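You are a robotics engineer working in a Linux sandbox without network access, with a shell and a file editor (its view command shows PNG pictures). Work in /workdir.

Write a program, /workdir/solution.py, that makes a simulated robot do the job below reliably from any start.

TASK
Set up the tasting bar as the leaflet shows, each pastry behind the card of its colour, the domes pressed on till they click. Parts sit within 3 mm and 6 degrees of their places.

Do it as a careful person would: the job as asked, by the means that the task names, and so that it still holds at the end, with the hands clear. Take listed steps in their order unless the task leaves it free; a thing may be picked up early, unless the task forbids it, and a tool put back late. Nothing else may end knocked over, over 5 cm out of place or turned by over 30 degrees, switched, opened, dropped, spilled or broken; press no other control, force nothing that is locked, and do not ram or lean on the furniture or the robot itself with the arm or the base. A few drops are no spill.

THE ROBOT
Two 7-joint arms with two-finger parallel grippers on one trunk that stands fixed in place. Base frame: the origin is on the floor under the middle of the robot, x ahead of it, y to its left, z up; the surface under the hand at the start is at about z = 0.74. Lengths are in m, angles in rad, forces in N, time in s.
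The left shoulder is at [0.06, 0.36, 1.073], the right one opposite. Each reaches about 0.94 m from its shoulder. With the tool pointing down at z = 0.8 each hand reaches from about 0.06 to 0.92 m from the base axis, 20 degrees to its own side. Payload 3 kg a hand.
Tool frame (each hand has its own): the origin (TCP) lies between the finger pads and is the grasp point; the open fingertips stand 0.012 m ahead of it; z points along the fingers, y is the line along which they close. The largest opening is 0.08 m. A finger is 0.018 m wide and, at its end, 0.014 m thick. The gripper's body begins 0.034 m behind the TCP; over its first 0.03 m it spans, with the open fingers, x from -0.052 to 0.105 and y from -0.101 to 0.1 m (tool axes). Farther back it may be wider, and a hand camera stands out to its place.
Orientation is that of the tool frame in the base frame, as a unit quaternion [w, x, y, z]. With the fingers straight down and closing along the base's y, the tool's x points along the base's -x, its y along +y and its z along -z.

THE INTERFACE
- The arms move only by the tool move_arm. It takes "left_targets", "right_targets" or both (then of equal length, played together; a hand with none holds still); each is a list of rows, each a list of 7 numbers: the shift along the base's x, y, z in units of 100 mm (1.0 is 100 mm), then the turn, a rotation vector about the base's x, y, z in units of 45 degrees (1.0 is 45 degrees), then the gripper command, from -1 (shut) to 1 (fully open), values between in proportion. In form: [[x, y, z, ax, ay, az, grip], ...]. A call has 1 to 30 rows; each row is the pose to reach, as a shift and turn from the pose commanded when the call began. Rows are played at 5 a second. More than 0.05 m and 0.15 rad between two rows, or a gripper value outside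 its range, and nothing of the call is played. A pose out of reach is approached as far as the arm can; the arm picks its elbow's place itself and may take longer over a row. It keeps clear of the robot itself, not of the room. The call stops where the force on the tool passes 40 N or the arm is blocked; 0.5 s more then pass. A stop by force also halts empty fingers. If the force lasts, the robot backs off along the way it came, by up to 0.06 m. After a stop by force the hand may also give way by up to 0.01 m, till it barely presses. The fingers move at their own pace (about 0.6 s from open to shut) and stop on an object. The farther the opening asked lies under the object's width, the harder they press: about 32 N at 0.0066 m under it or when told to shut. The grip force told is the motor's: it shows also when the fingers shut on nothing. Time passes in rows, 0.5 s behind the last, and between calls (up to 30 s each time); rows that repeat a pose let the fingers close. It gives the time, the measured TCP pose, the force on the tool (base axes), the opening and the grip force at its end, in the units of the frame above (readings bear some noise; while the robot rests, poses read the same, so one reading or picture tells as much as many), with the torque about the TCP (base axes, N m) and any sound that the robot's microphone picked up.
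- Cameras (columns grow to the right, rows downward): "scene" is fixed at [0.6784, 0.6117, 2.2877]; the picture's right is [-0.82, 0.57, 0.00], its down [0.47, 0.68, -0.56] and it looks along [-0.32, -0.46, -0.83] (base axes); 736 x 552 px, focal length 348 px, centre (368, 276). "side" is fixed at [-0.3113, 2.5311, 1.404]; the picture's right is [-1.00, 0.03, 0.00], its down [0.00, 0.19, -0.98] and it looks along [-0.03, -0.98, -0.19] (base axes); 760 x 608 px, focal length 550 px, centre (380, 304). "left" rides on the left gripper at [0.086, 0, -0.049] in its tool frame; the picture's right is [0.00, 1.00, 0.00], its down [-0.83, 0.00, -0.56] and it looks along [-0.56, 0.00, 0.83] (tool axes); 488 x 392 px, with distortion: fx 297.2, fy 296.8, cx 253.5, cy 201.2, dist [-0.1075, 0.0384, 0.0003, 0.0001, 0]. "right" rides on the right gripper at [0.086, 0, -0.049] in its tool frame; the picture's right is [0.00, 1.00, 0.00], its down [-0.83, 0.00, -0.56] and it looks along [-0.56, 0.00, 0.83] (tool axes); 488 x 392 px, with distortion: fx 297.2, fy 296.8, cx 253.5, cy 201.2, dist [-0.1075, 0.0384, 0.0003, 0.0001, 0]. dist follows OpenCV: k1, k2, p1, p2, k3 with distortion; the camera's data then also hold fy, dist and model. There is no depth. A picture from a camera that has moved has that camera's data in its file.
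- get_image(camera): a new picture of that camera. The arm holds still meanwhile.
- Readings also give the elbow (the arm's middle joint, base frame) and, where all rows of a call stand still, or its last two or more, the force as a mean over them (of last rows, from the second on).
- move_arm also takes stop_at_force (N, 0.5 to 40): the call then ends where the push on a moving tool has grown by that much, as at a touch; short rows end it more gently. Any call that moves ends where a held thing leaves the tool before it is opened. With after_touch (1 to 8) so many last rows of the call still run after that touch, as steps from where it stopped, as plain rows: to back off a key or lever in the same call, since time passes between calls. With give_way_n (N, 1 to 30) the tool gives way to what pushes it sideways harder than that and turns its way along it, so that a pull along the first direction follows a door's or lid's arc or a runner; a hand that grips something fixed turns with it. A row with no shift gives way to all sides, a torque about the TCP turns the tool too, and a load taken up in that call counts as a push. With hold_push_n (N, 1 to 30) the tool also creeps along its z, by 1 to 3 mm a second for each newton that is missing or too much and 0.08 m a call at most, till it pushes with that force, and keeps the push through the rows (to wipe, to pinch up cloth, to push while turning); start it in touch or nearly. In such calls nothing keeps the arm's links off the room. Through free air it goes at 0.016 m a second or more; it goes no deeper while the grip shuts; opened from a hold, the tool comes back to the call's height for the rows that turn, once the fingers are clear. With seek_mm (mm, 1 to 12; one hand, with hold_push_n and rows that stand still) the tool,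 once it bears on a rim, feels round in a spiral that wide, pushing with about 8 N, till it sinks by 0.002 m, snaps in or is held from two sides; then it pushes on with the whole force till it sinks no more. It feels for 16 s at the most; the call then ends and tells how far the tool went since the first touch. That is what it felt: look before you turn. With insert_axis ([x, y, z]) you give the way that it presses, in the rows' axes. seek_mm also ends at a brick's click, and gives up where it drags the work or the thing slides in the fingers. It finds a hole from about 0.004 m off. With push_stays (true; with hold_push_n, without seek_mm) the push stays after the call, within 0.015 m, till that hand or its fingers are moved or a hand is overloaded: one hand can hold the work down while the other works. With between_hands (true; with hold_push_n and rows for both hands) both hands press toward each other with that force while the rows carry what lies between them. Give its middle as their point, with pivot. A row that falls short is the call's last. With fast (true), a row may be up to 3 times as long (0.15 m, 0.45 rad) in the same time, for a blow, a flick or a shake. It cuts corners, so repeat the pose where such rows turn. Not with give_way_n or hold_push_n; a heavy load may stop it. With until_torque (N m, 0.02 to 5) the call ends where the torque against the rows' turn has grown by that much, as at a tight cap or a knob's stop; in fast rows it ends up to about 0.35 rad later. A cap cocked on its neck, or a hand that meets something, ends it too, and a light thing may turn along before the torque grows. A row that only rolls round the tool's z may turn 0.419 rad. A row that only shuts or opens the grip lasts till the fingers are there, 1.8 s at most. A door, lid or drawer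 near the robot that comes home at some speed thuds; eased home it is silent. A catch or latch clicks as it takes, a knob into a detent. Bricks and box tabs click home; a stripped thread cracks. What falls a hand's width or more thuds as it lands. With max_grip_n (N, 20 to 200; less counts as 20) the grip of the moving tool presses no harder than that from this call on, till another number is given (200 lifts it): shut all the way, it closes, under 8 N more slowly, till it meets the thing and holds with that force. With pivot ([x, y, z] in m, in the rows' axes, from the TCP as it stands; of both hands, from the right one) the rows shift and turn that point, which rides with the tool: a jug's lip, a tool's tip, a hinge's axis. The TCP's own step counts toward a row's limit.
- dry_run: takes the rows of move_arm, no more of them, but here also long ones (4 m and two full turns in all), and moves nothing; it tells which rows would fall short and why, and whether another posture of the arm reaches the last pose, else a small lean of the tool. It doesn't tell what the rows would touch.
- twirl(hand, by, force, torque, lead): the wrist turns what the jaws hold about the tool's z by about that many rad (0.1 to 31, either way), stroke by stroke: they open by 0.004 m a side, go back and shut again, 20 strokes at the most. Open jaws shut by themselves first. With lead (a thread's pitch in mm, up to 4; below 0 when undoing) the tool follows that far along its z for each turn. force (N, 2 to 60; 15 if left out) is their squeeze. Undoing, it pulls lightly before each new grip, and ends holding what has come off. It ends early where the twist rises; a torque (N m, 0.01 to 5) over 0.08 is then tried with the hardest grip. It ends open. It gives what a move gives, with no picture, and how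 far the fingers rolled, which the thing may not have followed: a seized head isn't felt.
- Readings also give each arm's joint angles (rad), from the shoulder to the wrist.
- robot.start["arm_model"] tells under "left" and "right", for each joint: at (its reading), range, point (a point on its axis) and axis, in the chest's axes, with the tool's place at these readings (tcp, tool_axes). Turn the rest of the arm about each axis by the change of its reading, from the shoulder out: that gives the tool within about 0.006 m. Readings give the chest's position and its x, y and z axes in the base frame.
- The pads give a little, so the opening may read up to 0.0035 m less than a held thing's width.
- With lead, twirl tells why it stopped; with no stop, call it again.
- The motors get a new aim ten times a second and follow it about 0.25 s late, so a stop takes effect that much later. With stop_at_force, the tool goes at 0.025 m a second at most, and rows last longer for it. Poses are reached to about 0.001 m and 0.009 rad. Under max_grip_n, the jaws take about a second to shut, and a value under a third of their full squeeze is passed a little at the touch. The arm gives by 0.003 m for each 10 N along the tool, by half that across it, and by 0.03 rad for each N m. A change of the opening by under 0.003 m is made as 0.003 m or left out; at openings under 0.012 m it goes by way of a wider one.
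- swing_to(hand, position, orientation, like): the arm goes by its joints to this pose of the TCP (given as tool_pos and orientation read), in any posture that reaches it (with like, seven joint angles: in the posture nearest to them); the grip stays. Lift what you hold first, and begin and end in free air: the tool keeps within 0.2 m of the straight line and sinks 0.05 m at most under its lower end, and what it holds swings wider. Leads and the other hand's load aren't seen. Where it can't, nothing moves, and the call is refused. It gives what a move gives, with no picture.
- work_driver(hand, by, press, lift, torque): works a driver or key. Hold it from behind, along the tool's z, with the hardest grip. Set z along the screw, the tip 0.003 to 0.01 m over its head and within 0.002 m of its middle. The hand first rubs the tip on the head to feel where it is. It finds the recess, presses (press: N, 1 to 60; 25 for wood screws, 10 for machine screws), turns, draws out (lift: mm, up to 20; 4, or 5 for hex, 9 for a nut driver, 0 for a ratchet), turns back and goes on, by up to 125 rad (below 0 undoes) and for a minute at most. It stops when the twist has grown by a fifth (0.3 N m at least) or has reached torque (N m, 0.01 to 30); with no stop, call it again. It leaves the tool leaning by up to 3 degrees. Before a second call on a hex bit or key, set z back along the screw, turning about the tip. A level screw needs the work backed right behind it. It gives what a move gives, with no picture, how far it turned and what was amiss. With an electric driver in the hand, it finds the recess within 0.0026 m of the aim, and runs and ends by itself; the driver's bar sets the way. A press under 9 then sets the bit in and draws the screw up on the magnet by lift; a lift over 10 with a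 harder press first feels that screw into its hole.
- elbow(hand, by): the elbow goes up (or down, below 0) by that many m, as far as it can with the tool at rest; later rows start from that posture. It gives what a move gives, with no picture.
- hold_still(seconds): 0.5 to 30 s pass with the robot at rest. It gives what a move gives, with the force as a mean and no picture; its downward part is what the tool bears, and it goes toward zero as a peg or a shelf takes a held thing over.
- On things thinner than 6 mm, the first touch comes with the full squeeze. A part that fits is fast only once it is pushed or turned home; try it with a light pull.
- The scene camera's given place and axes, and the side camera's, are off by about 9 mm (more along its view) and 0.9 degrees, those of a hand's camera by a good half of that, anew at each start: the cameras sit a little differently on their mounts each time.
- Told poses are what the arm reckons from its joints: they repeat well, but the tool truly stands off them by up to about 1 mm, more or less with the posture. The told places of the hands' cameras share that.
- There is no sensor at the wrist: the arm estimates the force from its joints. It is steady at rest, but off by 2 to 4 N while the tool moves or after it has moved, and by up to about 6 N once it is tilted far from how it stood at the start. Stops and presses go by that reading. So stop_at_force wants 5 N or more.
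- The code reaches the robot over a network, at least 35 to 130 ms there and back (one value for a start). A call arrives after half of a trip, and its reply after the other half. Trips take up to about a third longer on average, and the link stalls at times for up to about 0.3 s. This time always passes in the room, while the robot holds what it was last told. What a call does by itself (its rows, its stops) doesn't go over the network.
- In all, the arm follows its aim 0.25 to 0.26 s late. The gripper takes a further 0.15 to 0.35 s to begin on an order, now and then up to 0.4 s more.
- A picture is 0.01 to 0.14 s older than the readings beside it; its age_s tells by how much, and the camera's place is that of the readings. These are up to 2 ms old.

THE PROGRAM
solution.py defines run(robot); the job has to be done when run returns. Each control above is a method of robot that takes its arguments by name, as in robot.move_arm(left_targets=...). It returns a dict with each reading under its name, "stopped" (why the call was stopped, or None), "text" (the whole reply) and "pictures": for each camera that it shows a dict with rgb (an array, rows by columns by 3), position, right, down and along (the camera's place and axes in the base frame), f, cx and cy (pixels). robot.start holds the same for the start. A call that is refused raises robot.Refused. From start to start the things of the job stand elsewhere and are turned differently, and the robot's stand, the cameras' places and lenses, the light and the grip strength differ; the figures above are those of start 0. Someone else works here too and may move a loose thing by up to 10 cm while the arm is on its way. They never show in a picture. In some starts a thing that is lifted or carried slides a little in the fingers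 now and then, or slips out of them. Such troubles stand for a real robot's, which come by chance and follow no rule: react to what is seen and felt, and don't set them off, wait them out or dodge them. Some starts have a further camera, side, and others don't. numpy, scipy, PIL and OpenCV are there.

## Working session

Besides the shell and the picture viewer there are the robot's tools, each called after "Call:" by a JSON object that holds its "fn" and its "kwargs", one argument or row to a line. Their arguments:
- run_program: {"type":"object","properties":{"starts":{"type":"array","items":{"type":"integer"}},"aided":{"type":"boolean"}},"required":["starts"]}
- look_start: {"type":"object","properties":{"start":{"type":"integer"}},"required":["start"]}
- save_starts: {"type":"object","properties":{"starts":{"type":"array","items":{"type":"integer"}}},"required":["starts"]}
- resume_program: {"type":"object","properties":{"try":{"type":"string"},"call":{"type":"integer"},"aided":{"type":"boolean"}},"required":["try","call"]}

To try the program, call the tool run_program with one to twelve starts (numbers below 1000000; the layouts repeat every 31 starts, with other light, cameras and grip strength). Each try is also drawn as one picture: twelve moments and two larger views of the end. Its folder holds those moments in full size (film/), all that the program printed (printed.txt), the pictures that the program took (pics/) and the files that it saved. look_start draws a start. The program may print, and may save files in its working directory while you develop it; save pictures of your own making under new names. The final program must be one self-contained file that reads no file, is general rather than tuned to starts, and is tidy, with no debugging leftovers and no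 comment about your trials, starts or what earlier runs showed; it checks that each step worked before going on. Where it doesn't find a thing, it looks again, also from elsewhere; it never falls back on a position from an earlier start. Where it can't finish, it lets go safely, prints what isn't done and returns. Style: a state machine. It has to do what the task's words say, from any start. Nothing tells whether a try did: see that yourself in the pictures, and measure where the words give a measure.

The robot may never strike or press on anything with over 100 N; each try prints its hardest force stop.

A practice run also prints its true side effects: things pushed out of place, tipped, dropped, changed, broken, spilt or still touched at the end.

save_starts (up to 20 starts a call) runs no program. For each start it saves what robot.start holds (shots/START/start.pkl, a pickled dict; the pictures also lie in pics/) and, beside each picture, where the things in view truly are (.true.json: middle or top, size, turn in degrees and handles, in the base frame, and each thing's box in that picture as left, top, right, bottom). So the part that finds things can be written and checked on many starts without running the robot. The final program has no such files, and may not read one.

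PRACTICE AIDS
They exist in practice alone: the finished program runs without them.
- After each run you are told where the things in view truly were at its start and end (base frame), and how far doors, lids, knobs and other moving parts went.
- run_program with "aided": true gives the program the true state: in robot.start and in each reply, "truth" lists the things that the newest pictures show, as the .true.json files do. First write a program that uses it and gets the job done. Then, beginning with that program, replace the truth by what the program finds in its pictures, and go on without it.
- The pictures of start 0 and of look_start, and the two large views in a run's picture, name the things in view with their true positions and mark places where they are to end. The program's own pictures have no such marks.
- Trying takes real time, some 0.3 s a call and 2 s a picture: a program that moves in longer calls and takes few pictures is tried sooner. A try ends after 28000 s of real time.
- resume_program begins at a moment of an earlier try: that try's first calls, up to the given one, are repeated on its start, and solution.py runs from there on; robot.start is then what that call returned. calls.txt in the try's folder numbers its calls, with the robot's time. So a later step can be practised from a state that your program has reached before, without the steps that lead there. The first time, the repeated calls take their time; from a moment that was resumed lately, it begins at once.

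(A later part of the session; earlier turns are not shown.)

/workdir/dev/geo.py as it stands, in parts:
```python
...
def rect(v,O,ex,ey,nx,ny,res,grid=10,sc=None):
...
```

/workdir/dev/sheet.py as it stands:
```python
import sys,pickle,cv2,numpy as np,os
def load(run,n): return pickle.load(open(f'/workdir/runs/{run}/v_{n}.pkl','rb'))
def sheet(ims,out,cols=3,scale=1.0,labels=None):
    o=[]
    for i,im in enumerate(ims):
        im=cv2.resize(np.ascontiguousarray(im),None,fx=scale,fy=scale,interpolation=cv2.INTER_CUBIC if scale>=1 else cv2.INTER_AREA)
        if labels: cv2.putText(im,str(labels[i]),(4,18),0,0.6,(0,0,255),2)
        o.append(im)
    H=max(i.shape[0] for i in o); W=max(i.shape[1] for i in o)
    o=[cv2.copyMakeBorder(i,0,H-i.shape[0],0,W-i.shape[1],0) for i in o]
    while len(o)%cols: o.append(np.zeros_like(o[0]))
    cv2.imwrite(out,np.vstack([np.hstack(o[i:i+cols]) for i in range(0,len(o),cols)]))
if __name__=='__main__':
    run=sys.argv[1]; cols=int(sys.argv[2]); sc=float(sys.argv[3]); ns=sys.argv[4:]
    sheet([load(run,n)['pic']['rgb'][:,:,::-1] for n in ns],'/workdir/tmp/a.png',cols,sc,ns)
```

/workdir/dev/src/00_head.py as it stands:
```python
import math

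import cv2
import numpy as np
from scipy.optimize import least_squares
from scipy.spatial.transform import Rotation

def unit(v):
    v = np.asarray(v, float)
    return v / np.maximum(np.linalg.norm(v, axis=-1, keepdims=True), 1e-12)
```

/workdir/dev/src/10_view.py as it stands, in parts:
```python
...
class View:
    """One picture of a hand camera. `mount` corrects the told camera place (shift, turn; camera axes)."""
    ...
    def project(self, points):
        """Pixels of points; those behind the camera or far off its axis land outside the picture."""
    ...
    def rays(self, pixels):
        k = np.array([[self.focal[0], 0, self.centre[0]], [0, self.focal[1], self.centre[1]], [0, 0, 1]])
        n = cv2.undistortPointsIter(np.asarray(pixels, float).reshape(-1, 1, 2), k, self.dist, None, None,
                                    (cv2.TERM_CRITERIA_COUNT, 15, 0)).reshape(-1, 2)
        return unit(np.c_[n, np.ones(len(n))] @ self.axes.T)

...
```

View /workdir/tmp/a.png

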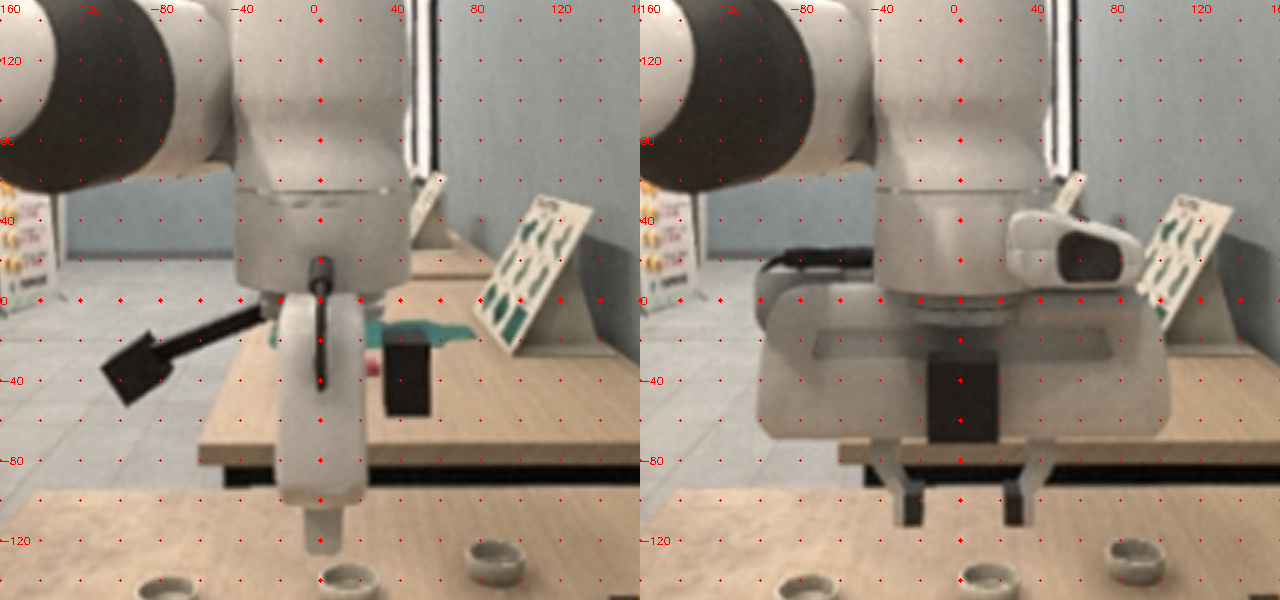

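View /workdir/tmp/b.png

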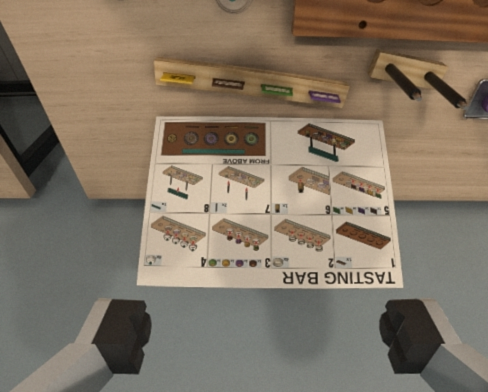

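```bash
cd /workdir; cat >> dev/geo.py <<'E'
def tri(obs):
    A=np.zeros((3,3));b=np.zeros(3)
    for v,uv in obs:
        d=v.rays([uv])[0]; M=np.eye(3)-np.outer(d,d); A+=M;b+=M@v.place
    p=np.linalg.solve(A,b); return np.round(p,4),[float(np.round(np.linalg.norm(v.project(p)-uv),1)) for v,uv in obs]
def side(v,c,nx,ny,res,grid=5):
    d=np.array(c)-v.place; d[2]=0; d=unit(d); return rect(v,c,[d[1],-d[0],0],[0,0,1],nx,ny,res,grid)
E
python3 - <<'E'
import sys; sys.path.insert(0,'dev')
from geo import *
X=pickle.load(open('tmp/X1.pkl','rb'))
H1=View(load('005_start0','H1')['pic'],X['R']);H0=View(load('005_start0','H0')['pic'],X['R'])
h=lambda x,y:((x-1074)/1.1,(y-431)/1.1)
print(tri([(H1,h(1153,697)),(H0,(137,286))]),tri([(H1,h(1429,789)),(H0,(403,288))]),tri([(H1,h(1471,620)),(H0,(382,119))]),tri([(H1,h(1273,474)),(H0,(157,116))]))
V={n:View(load('004_start0',n)['pic'],X[n[0]]) for n in ['R05','R06','R07','R08','L08','L09','L10','L11','L12','R09','L13']}
def knob(v,near):
    m=((v.red<-0.3)).astype(np.uint8); n,l,s,c=cv2.connectedComponentsWithStats(m); i=1+np.argmin(np.linalg.norm(c[1:]-near,axis=1)); return c[i]
k=tri([(V['R05'],knob(V['R05'],(235,158))),(V['R06'],knob(V['R06'],(235,185)))]); print('knob',k)
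k=k[0]
o=[rect(V['R05'],[k[0],k[1],.74],[0,1,0],[-1,0,0],500,500,.00014,5),side(V['R06'],[k[0],k[1],.76],500,500,.00016),side(V['R08'],[.556,-.395,.78],500,500,.00024),
   side(V['L09'],[.624,.37,.75],500,500,.00016),side(V['L11'],[.821,.29,.755],500,500,.00014),side(V['L12'],[.777,.082,.815],500,500,.00033,10)]
sheet(o,'tmp/a.png',3)
E
```

```text
(array([ 1.0199, -0.3851,  1.0063]), [1.0, 0.7]) (array([1.0149, 0.0323, 1.0109]), [0.8, 0.9]) (array([0.8678, 0.0377, 0.7386]), [2.4, 2.6]) (array([ 0.8671, -0.3815,  0.7477]), [0.2, 0.1])
knob (array([ 0.6698, -0.2332,  0.7727]), [1.6, 1.6])
```

View /workdir/tmp/a.png

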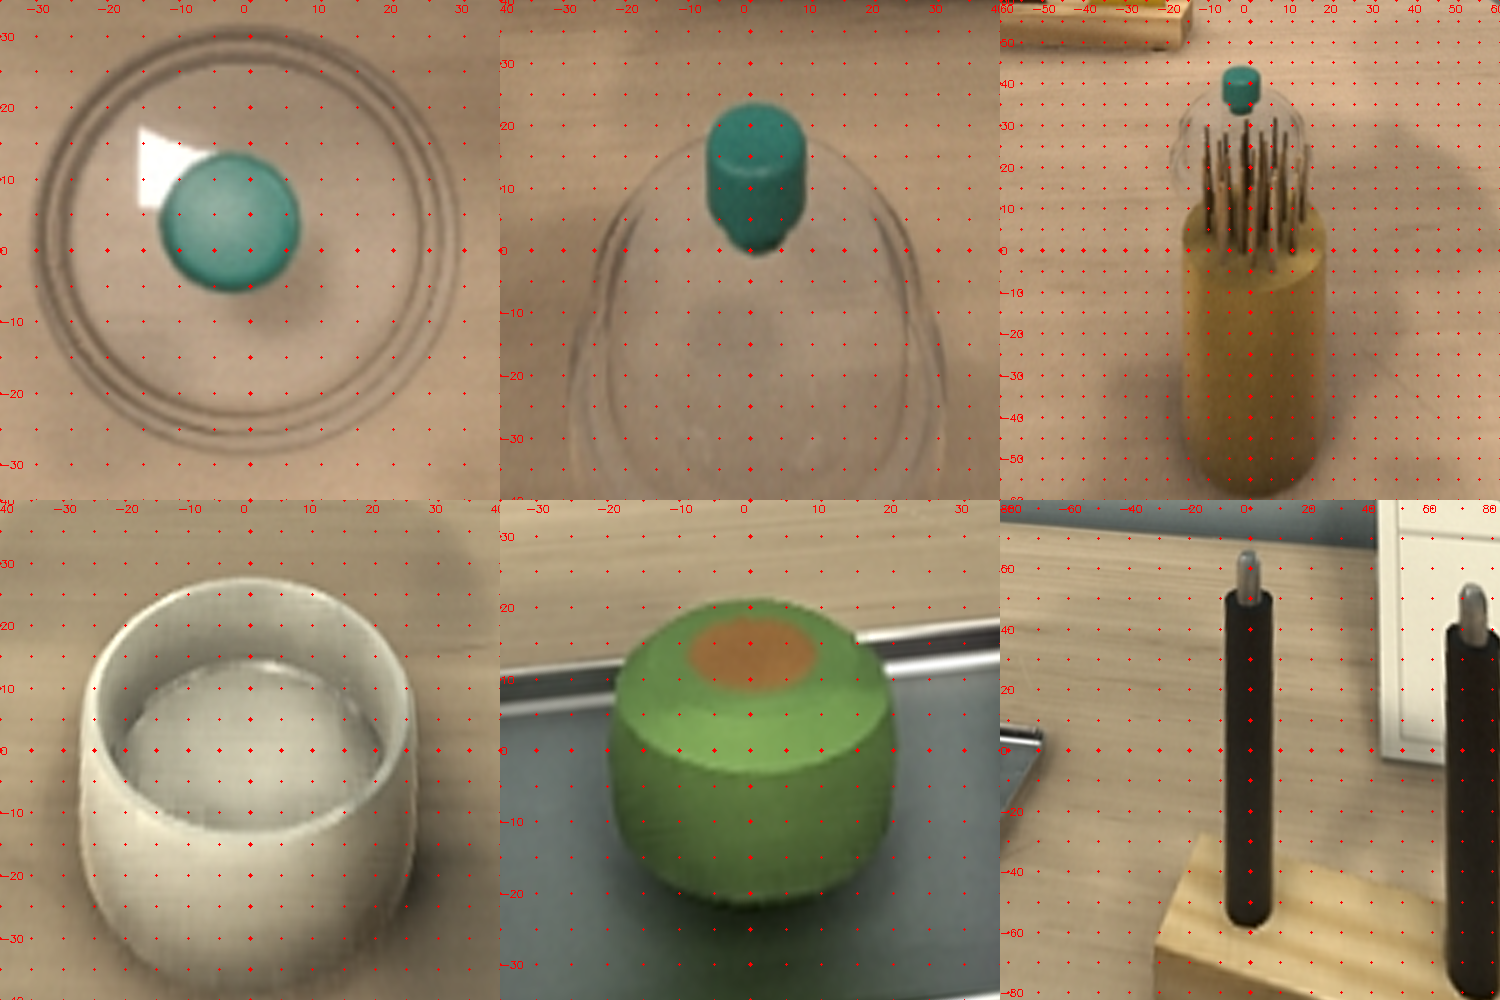

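```bash
cd /workdir
python3 - <<'E'
import sys; sys.path.insert(0,'dev')
from geo import *
X=pickle.load(open('tmp/X1.pkl','rb'))
o=[]
for run,n,h,w in [('004_start0','L08','L',.08),('004_start0','R07','R',.08),('004_start0','F4','R',.04)]:
    d=load(run,n); v=View(d['pic'],X[h]); hand='left' if h=='L' else 'right'
    q=d['read'][hand+'_orientation']; R=Rotation.from_quat([*q[1:],q[0]]).as_matrix(); p=np.array(d['read'][hand+'_tool_pos'])
    print(R.T@(v.told_place-p),np.round(R.T@v.told_axes,4))
    for s in (-1,1):
        o.append(rect(v,p+R@[.009,s*(w/2+.005),0],R[:,1],R[:,2],400,440,.0001,2))
sheet(o,'tmp/a.png',4)
E
```

```text
[ 0.08565618  0.00103883 -0.04890684] [[ 1.300e-03 -8.261e-01 -5.635e-01]
 [ 1.000e+00  1.100e-03  7.000e-04]
 [-0.000e+00 -5.635e-01  8.261e-01]]
[ 0.08684889  0.0011007  -0.04887974] [[-5.000e-04 -8.265e-01 -5.629e-01]
 [ 1.000e+00 -6.000e-04  0.000e+00]
 [-4.000e-04 -5.629e-01  8.265e-01]]
[ 0.08680873  0.00103251 -0.04932868] [[-4.000e-04 -8.268e-01 -5.625e-01]
 [ 1.000e+00  1.100e-03 -2.400e-03]
 [ 2.600e-03 -5.625e-01  8.268e-01]]
```

View /workdir/tmp/a.png

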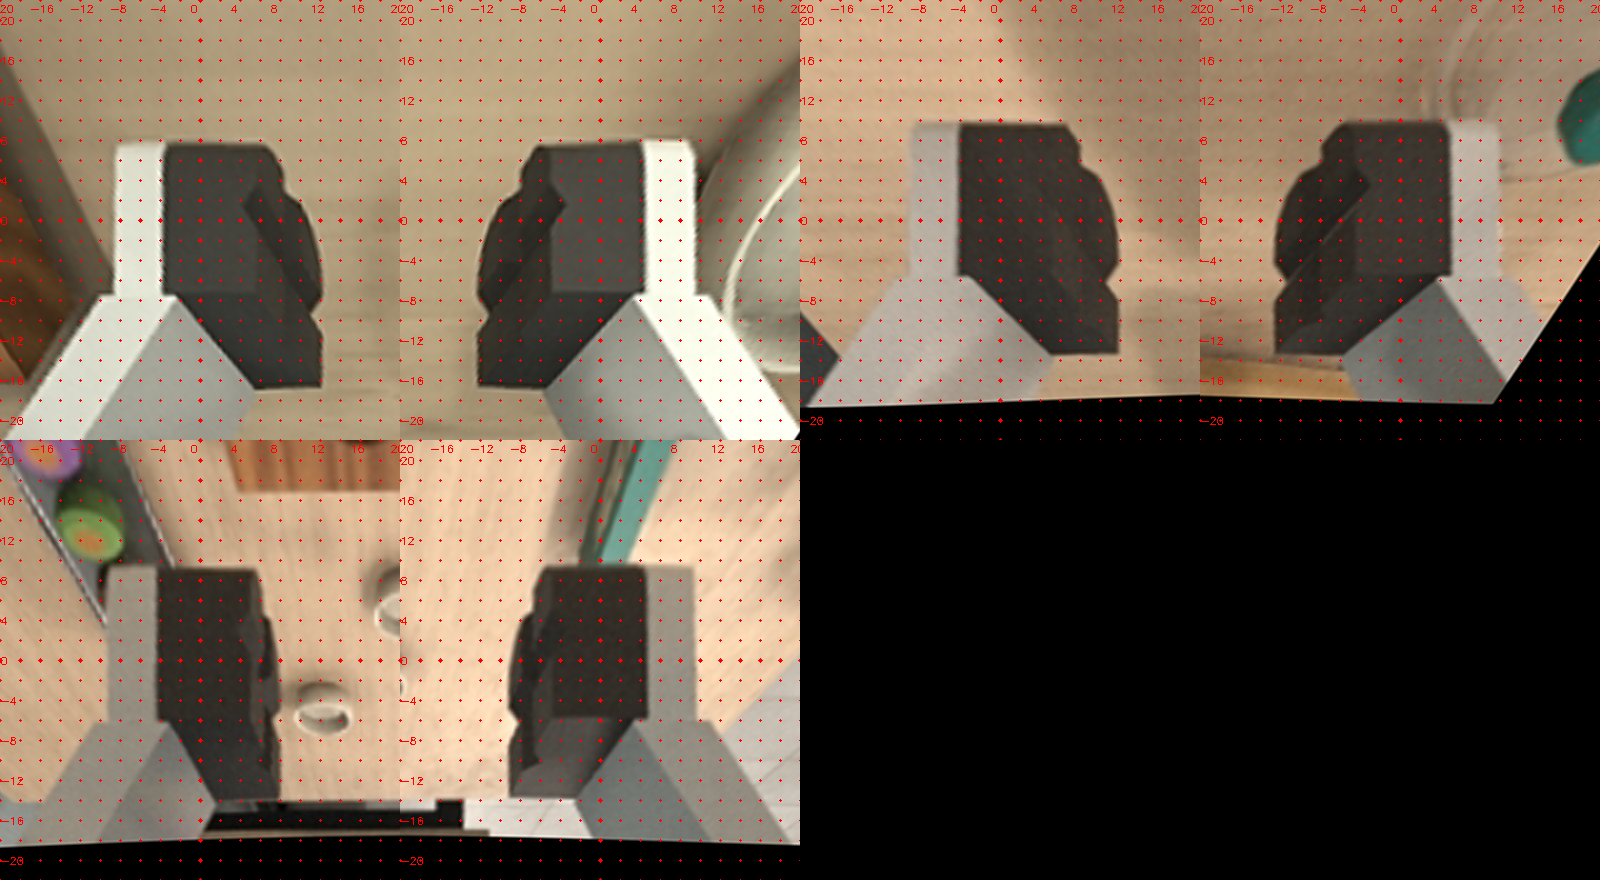

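```bash
cd /workdir; df -h . | tail -1; cat > dev/src/00_head.py <<'E'
import math

import cv2
import numpy as np
from scipy.optimize import least_squares
from scipy.spatial.transform import Rotation

DEG = math.pi / 180
UP = np.array([0.0, 0.0, 1.0])
TOOL_DOWN = np.diag([-1.0, 1.0, -1.0])


def unit(v):
    v = np.asarray(v, float)
    return v / np.maximum(np.linalg.norm(v, axis=-1, keepdims=True), 1e-12)


def turn_z(angle):
    c, s = math.cos(angle), math.sin(angle)
    return np.array([[c, -s, 0.0], [s, c, 0.0], [0.0, 0.0, 1.0]])


def wrap(angle, period=2 * math.pi):
    return (angle + period / 2) % period - period / 2


def pose_at(point, yaw, pitch=0.0, roll=0.0):
    """A tool pose. Yaw counts whole turns; pitch leans the tool about its closing axis, camera side up."""
    return np.array([point[0], point[1], point[2], yaw, pitch, roll], float)


def tool_axes(pose):
    return Rotation.from_euler('ZYX', np.asarray(pose)[..., 3:]).as_matrix() @ TOOL_DOWN


def shifted(pose, shift):
    return np.r_[pose[:3] + shift, pose[3:]]
E
cat > dev/src/05_arm.py <<'E'


# ---------------------------------------------------------------- the arms

class Arm:
    """One arm with its gripper and its hand camera."""

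    def __init__(self, link, name):
        self.link, self.name = link, name
        self.side = 1.0 if name == 'left' else -1.0
        start = link.robot.start
        self.shoulder = np.array(start['chest position']) + np.array(start['arm_model'][name]['point'][0])
        self.asked_opening = 0.08
        self.yaw = 0.0

    def read(self, what):
        return np.array(self.link.readings[self.name + '_' + what], float)

    @property
    def axes(self):
        w, x, y, z = self.read('orientation')
        return Rotation.from_quat([x, y, z, w]).as_matrix()

    @property
    def pose(self):
        yaw, pitch, roll = Rotation.from_matrix(self.axes @ TOOL_DOWN).as_euler('ZYX')
        return pose_at(self.read('tool_pos'), self.yaw + wrap(yaw - self.yaw), pitch, roll)

    def rows_to(self, poses):
        grip = float(np.clip(self.asked_opening / 0.04 - 1, -1, 1))
        poses = np.asarray(poses)
        shifts = (poses[:, :3] - self.read('tool_pos')) * 10
        turns = Rotation.from_matrix(tool_axes(poses) @ self.axes.T).as_rotvec() / (45 * DEG)
        return [[*map(float, shift), *map(float, turn), grip] for shift, turn in zip(shifts, turns)]

    def play(self, poses, **options):
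        reply = self.link.call('move_arm', **{self.name + '_targets': self.rows_to(poses)}, **options)
        headings = np.asarray(poses)[:, 3]
        now = Rotation.from_matrix(self.axes @ TOOL_DOWN).as_euler('ZYX')[0]
        self.yaw = headings[np.argmin(np.abs(wrap(headings - now)))]
        return reply['stopped']

    def move(self, *waypoints, speed=0.2, rest=1, **options):
        """Goes through the waypoints in straight lines. Returns why it stopped early, or None."""
        poses = spaced([self.pose, *waypoints], speed / 5, 0.13 * min(1.0, speed / 0.15))
        poses += [poses[-1]] * rest
        for part in np.array_split(np.array(poses), math.ceil(len(poses) / 22)):
            stopped = self.play(part, **options)
            if stopped:
                return stopped
        return None


def spaced(waypoints, shift_step, turn_step):
    """Poses along the waypoints, at most one step apart, with a soft start and stop on each leg."""
    poses = []
    for a, b in zip(waypoints, waypoints[1:]):
        steps = max(np.linalg.norm(b[:3] - a[:3]) / shift_step, np.linalg.norm(b[3:] - a[3:]) / turn_step)
        weights = np.ones(1) if steps < 0.5 else np.r_[0.5, np.ones(math.ceil(steps - 1 + 1e-9)), 0.5]
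        poses += [a + (b - a) * t for t in np.cumsum(weights) / weights.sum()]
    return poses


class Link:
    """The connection to the robot; keeps the newest readings."""

    def __init__(self, robot):
        self.robot, self.readings = robot, robot.start

    def call(self, control, **arguments):
        reply = getattr(self.robot, control)(**arguments)
        if 'left_tool_pos' in reply:
            self.readings = reply
        return reply
E
cat > dev/logger.py <<'E'


import pickle as _pk
class _Logged:
    def __init__(s,robot):
        s._r=robot; s.start=robot.start; s.Refused=robot.Refused; s._f=open('log.pkl','wb'); s.n=0; s._put('start',{},robot.start)
    def _put(s,name,kw,r):
        r=dict(r); r['pictures']={c:{k:v for k,v in p.items() if k!='rgb'} for c,p in r.get('pictures',{}).items()}
        _pk.dump((s.n,name,kw,r),s._f); s._f.flush()
    def __getattr__(s,name):
        def f(**kw):
            r=getattr(s._r,name)(**kw); s.n+=1; s._put(name,kw,r); return r
        return f
_run=run
def run(robot):
    global LOG
    LOG=_Logged(robot)
    _run(LOG)
E
cat > dev/exp_survey.py <<'E'
def run(robot):
    link=Link(robot); arms=[Arm(link,'left'),Arm(link,'right')]
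    park=lambda a: pose_at((0.42,0.48*a.side,1.12),0,15*DEG)
    for a in arms: a.move(park(a))
    for a in arms:
        s=a.side
        for p in [park(a),pose_at((.68,.42*s,1.12),0,5*DEG),pose_at((.66,.07*s,1.12),10*s*DEG,5*DEG),pose_at((.45,.08*s,1.12),0,15*DEG),
                  pose_at((.63,.08*s,1.03),-110*s*DEG,10*DEG),pose_at((.60,.0*s,1.0),45*s*DEG,10*DEG)]:
            st=a.move(p,rest=2); r=link.call('get_image',camera=a.name)
            if st or np.abs(a.pose-p)[:3].max()>0.002: print(st,np.round(a.pose-p,4))
        a.move(park(a))
E
cat > dev/build.sh <<'E'
#!/bin/bash
# build.sh [experiment.py] : src + experiment + logger ; build.sh final : src only
cd /workdir
if [ "$1" = final ]; then cat dev/src/*.py > solution.py; else cat dev/src/*.py $1 dev/logger.py > solution.py; fi
python3 -m py_compile solution.py
E
chmod +x dev/build.sh; dev/build.sh dev/exp_survey.py
```

```text
/dev/vda        252G  1.7G   80G   2% /
```

Call:
{"fn": "run_program", "kwargs": {
  "starts": [0,5]
}}

```text
start 0: the program ran to its end; ended at 52 s after 30 calls; force stops 0; side effects: none; picture: runs/006_start0/film.png
truly, at the start (base frame, m): tasting board middle [0.648, 0.052, 0.755], turned -90.0 degrees; sample cup middle [0.699, 0.501, 0.75], turned 54.0 degrees; green bakpia pastry middle [0.82, 0.29, 0.756], turned 91.0 degrees; green flavour card middle [0.804, -0.166, 0.768], turned -97.0 degrees; sample cup middle [0.568, 0.457, 0.75], turned -9.0 degrees; yellow bakpia pastry middle [0.818, 0.41, 0.756], turned 91.0 degrees; yellow flavour card middle [0.784, -0.325, 0.768], turned -97.0 degrees; sample cup middle [0.623, 0.37, 0.75], turned 118.0 degrees; purple bakpia pastry middle [0.821, 0.23, 0.756], turned 91.0 degrees; purple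 flavour card middle [0.814, -0.087, 0.768], turned -97.0 degrees; sample cup middle [0.417, 0.438, 0.75], turned 79.0 degrees; brown bakpia pastry middle [0.819, 0.35, 0.756], turned 91.0 degrees; brown flavour card middle [0.794, -0.246, 0.768], turned -97.0 degrees; sign rod middle [0.776, 0.082, 0.813], turned 82.0 degrees; sign rod middle [0.766, 0.013, 0.813], turned 82.0 degrees; tasting sign middle [0.442, 0.218, 0.762], turned -84.0 degrees
truly, at the end (base frame, m): tasting board middle [0.648, 0.052, 0.755], turned -90.0 degrees; sample cup middle [0.699, 0.501, 0.75], turned 54.0 degrees; green bakpia pastry middle [0.82, 0.29, 0.756], turned 91.0 degrees; green flavour card middle [0.804, -0.166, 0.768], turned -97.0 degrees; sample cup middle [0.568, 0.457, 0.75], turned -9.0 degrees; yellow bakpia pastry middle [0.818, 0.41, 0.756], turned 91.0 degrees; yellow flavour card middle [0.784, -0.325, 0.768], turned -97.0 degrees; sample cup middle [0.623, 0.37, 0.75], turned 118.0 degrees; purple bakpia pastry middle [0.821, 0.23, 0.756], turned 91.0 degrees; purple flavour card middle [0.814, -0.087, 0.768], turned -97.0 degrees; sample cup middle [0.417, 0.438, 0.75], turned 79.0 degrees; brown bakpia pastry middle [0.819, 0.35, 0.756], turned 91.0 degrees; brown flavour card middle [0.794, -0.246, 0.768], turned -97.0 degrees; sign rod middle [0.776, 0.082, 0.813], turned 82.0 degrees; sign rod middle [0.766, 0.013, 0.813], turned 82.0 degrees; tasting sign middle [0.442, 0.218, 0.762], turned -84.0 degrees

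start 5: the program ran to its end; ended at 53 s after 30 calls; force stops 0; side effects: none; picture: runs/006_start5/film.png
truly, at the start (base frame, m): tasting board middle [0.62, 0.053, 0.755], turned -93.0 degrees; sample cup middle [0.53, 0.377, 0.75], turned 37.0 degrees; green bakpia pastry middle [0.893, 0.156, 0.756], turned 104.0 degrees; green flavour card middle [0.766, -0.149, 0.768], turned -86.0 degrees; sample cup middle [0.406, 0.356, 0.75], turned 112.0 degrees; yellow bakpia pastry middle [0.864, 0.273, 0.756], turned 104.0 degrees; yellow flavour card middle [0.777, -0.309, 0.768], turned -86.0 degrees; sample cup middle [0.44, 0.143, 0.75], turned -149.0 degrees; purple bakpia pastry middle [0.908, 0.098, 0.756], turned 104.0 degrees; purple flavour card middle [0.761, -0.069, 0.768], turned -86.0 degrees; sample cup middle [0.657, 0.338, 0.75], turned 154.0 degrees; brown bakpia pastry middle [0.879, 0.214, 0.756], turned 104.0 degrees; brown flavour card middle [0.772, -0.229, 0.768], turned -86.0 degrees; sign rod middle [0.753, 0.156, 0.813], turned 83.0 degrees; sign rod middle [0.744, 0.086, 0.813], turned 83.0 degrees; tasting sign middle [0.359, 0.266, 0.762], turned 169.0 degrees
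truly, at the end (base frame, m): tasting board middle [0.62, 0.053, 0.755], turned -93.0 degrees; sample cup middle [0.53, 0.377, 0.75], turned 37.0 degrees; green bakpia pastry middle [0.893, 0.156, 0.756], turned 104.0 degrees; green flavour card middle [0.766, -0.149, 0.768], turned -86.0 degrees; sample cup middle [0.406, 0.356, 0.75], turned 112.0 degrees; yellow bakpia pastry middle [0.864, 0.273, 0.756], turned 104.0 degrees; yellow flavour card middle [0.777, -0.309, 0.768], turned -86.0 degrees; sample cup middle [0.44, 0.143, 0.75], turned -149.0 degrees; purple bakpia pastry middle [0.908, 0.098, 0.756], turned 104.0 degrees; purple flavour card middle [0.761, -0.069, 0.768], turned -86.0 degrees; sample cup middle [0.657, 0.338, 0.75], turned 154.0 degrees; brown bakpia pastry middle [0.879, 0.214, 0.756], turned 104.0 degrees; brown flavour card middle [0.772, -0.229, 0.768], turned -86.0 degrees; sign rod middle [0.753, 0.156, 0.813], turned 83.0 degrees; sign rod middle [0.744, 0.086, 0.813], turned 83.0 degrees; tasting sign middle [0.359, 0.266, 0.762], turned 169.0 degrees
```

```bash
cd /workdir; cat > dev/runs.py <<'E'
import pickle,cv2,numpy as np,glob,os,sys,json
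sys.path.insert(0,'/workdir/dev')
from sheet import sheet
def lib():
    g={}
    exec(compile(''.join(open(f).read() for f in sorted(glob.glob('/workdir/dev/src/*.py'))),'/workdir/tmp/lib.py','exec'),g)
    open('/workdir/tmp/lib.py','w').write(''.join(open(f).read() for f in sorted(glob.glob('/workdir/dev/src/*.py'))))
    return g
def log(run,rgb=True):
    d=run if '/' in run else f'/workdir/runs/{run}'; o=[]
    with open(d+'/log.pkl','rb') as f:
        while True:
            try: n,name,kw,r=pickle.load(f)
            except EOFError: break
            if rgb:
                for c,p in r['pictures'].items():
                    fn=f'{d}/pics/{n:03d}_{c}.png'
                    if os.path.exists(fn): p['rgb']=cv2.imread(fn)[:,:,::-1].copy()
            o.append((n,name,kw,r))
    return o
def pics(run):
    "list of (n, hand, picture, readings)"
    o=[];rd=None
    for n,name,kw,r in log(run):
        if 'left_tool_pos' in r: rd=r
        if name=='get_image': o.append((n,kw['camera'],r['pictures'][kw['camera']],rd))
    return o
def truth(start):
    th={}
    for f in glob.glob(f'/workdir/shots/{start%31}/pics/*.true.json'):
        for t in json.load(open(f))['things']: th[(t['name'],tuple(t['centre']))]=t
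    return list(th.values())
if __name__=='__main__':
    run=sys.argv[1]; cols=int(sys.argv[2]); sc=float(sys.argv[3]); ns=[int(a) for a in sys.argv[4:]]
    fs=sorted(glob.glob(f'/workdir/runs/{run}/pics/*.png'),key=lambda f:int(os.path.basename(f).split('_')[0]))
    num=lambda f:int(os.path.basename(f).split('_')[0])
    if len(ns)==2 and ns[1]<0: fs=[f for f in fs if ns[0]<=num(f)<=-ns[1]]
    else: fs=[f for f in fs if (num(f) in ns if ns else num(f)>0)]
    sheet([cv2.imread(f) for f in fs],'/workdir/tmp/a.png',cols,sc,[os.path.basename(f)[:-4] for f in fs])
E
python3 dev/runs.py 006_start5 4 0.75; cat runs/006_start5/printed.txt; ls -la --time-style=full-iso runs/006_start5/pics | sed -n '4p;$p'; python3 - <<'E'
import sys; sys.path.insert(0,'/workdir/dev')
from runs import *
globals().update(lib())
for n,h,p,rd in pics('006_start5'):
    w,x,y,z=rd[h+'_orientation'];R=Rotation.from_quat([x,y,z,w]).as_matrix()
    print(n,h,np.round(1000*R.T@(p['position']-rd[h+'_tool_pos']),1),rd[h+'_tool_pos'],rd[h+'_joint angles'],p['age_s'],np.median(p['rgb'].reshape(-1,3),0))
E
```

```text
-rw-r--r-- 1 agent agent    273 1970-01-01 00:00:00.000000000 +0000 000_left.json
-rw-r--r-- 1 agent agent 257005 1970-01-01 00:00:00.000000000 +0000 037_right.png
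Traceback (most recent call last):
  File "<stdin>", line 6, in <module>
KeyError: 'rgb'
```

View /workdir/tmp/a.png

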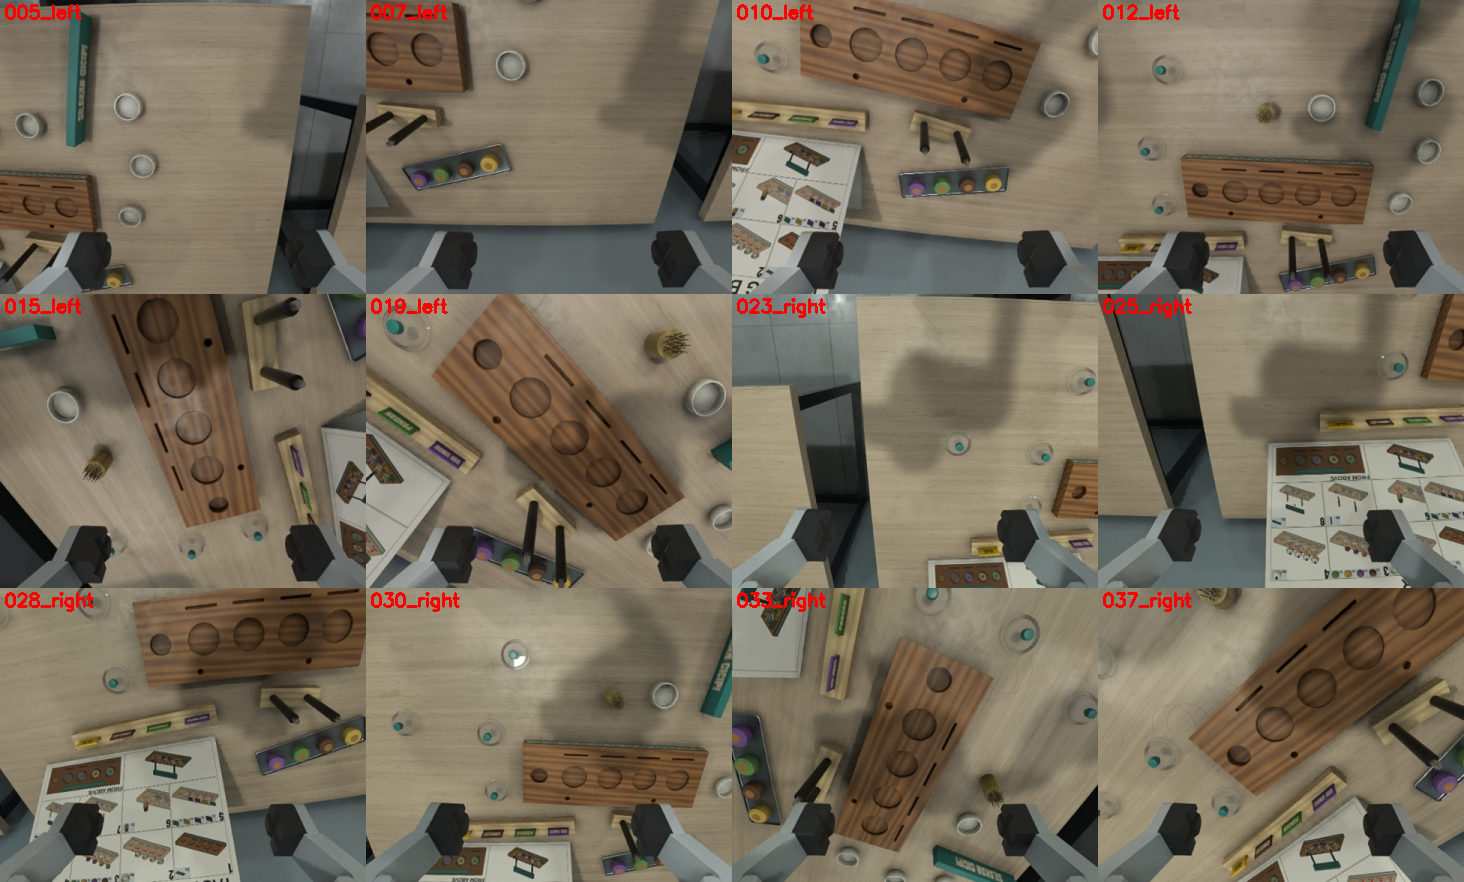

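```bash
cd /workdir; head -12 runs/006_start5/calls.txt; python3 - <<'E'
import re
s=open('/workdir/dev/runs.py').read()
s=s.replace("""            if rgb:
                for c,p in r['pictures'].items():
                    fn=f'{d}/pics/{n:03d}_{c}.png'
                    if os.path.exists(fn): p['rgb']=cv2.imread(fn)[:,:,::-1].copy()
""","""            if rgb:
                for c,p in r['pictures'].items():
                    fn=f'{d}/pics/000_{c}.png' if name=='start' else (next(fs) if name=='get_image' else '')
                    if os.path.exists(fn): p['rgb']=cv2.imread(fn)[:,:,::-1].copy(); p['file']=os.path.basename(fn)
""").replace("o=[]\n    with open","o=[]\n    fs=iter(sorted([f for f in glob.glob(d+'/pics/*.png') if not os.path.basename(f).startswith('000')],key=lambda f:int(os.path.basename(f).split('_')[0])))\n    with open")
open('/workdir/dev/runs.py','w').write(s)
E
python3 - <<'E'
import sys; sys.path.insert(0,'/workdir/dev')
from runs import *
globals().update(lib())
print([(n,name,list(r['pictures'])) for n,name,kw,r in log('006_start5')][:8])
for n,h,p,rd in pics('006_start5'):
    w,x,y,z=rd[h+'_orientation'];R=Rotation.from_quat([x,y,z,w]).as_matrix()
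    print(n,p['file'],np.round(1000*R.T@(p['position']-rd[h+'_tool_pos']),1),rd[h+'_tool_pos'],rd[h+'_joint angles'],p['age_s'],np.median(p['rgb'].reshape(-1,3),0))
E
```

```text
1 2.6 s move_arm
2 5.0 s move_arm
3 6.2 s move_arm
4 6.3 s get_image
5 8.9 s move_arm
6 9.0 s get_image
7 12.0 s move_arm
8 12.1 s get_image
9 14.5 s move_arm
10 14.6 s get_image
11 18.8 s move_arm
12 18.9 s get_image
[(0, 'start', ['scene', 'right', 'left', 'side']), (1, 'move_arm', []), (2, 'move_arm', []), (3, 'move_arm', []), (4, 'get_image', ['left']), (5, 'move_arm', []), (6, 'get_image', ['left']), (7, 'move_arm', [])]
4 005_left.png [ 85.6   0.7 -48.7] [0.4197, 0.4802, 1.1199] [-0.084, -0.394, -0.178, 2.309, -0.127, 1.48, -0.211] 0.105 [130. 119. 102.]
6 007_left.png [ 85.8   0.7 -48.5] [0.6809, 0.4197, 1.1196] [-0.002, 0.26, -0.103, 1.585, 0.012, 1.377, -0.101] 0.101 [109. 100.  93.]
8 010_left.png [ 85.9   1.3 -48.6] [0.6599, 0.0702, 1.1202] [0.36, 0.407, 0.096, 1.372, 0.014, 1.436, 0.621] 0.098 [127. 112. 100.]
10 012_left.png [ 85.6   1.1 -48.9] [0.4499, 0.08, 1.1202] [0.389, -0.105, 0.169, 2.03, 0.157, 1.44, 0.518] 0.091 [125. 114.  95.]
12 015_left.png [ 85.6   1.  -48.7] [0.6302, 0.0798, 1.0298] [0.3, 0.319, 0.225, 1.754, -0.269, 1.119, -1.283] 0.096 [116. 102.  85.]
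15 019_left.png [ 85.8   1.1 -48.7] [0.6001, 0.0003, 1.0006] [0.55, 0.391, -0.005, 1.712, 0.194, 1.089, 1.229] 0.095 [130. 113.  94.]
18 023_right.png [ 86.9   0.9 -49.3] [0.4199, -0.4804, 1.1197] [-0.091, -0.396, -0.171, 2.311, -0.127, 1.477, -0.211] 0.097 [141. 134. 115.]
20 025_right.png [ 86.7   0.8 -48.8] [0.68, -0.4191, 1.1204] [-0.01, 0.264, -0.096, 1.576, 0.017, 1.393, -0.103] 0.114 [117. 111.  99.]
22 028_right.png [ 87.1   0.7 -48.9] [0.6601, -0.0706, 1.12] [0.356, 0.407, 0.101, 1.374, 0.01, 1.435, 0.616] 0.09 [118. 108.  93.]
24 030_right.png [ 86.9   0.8 -49.3] [0.4499, -0.0796, 1.1197] [0.384, -0.105, 0.176, 2.03, 0.155, 1.438, 0.522] 0.107 [137. 128. 105.]
26 033_right.png [ 86.8   0.9 -49.1] [0.6304, -0.0803, 1.0305] [0.295, 0.319, 0.23, 1.754, -0.274, 1.117, -1.279] 0.102 [119. 110.  91.]
29 037_right.png [ 86.9   1.  -49.3] [0.6005, -0.0002, 1.0] [0.548, 0.391, -0.002, 1.714, 0.192, 1.082, 1.234] 0.095 [127. 117.  96.]
```

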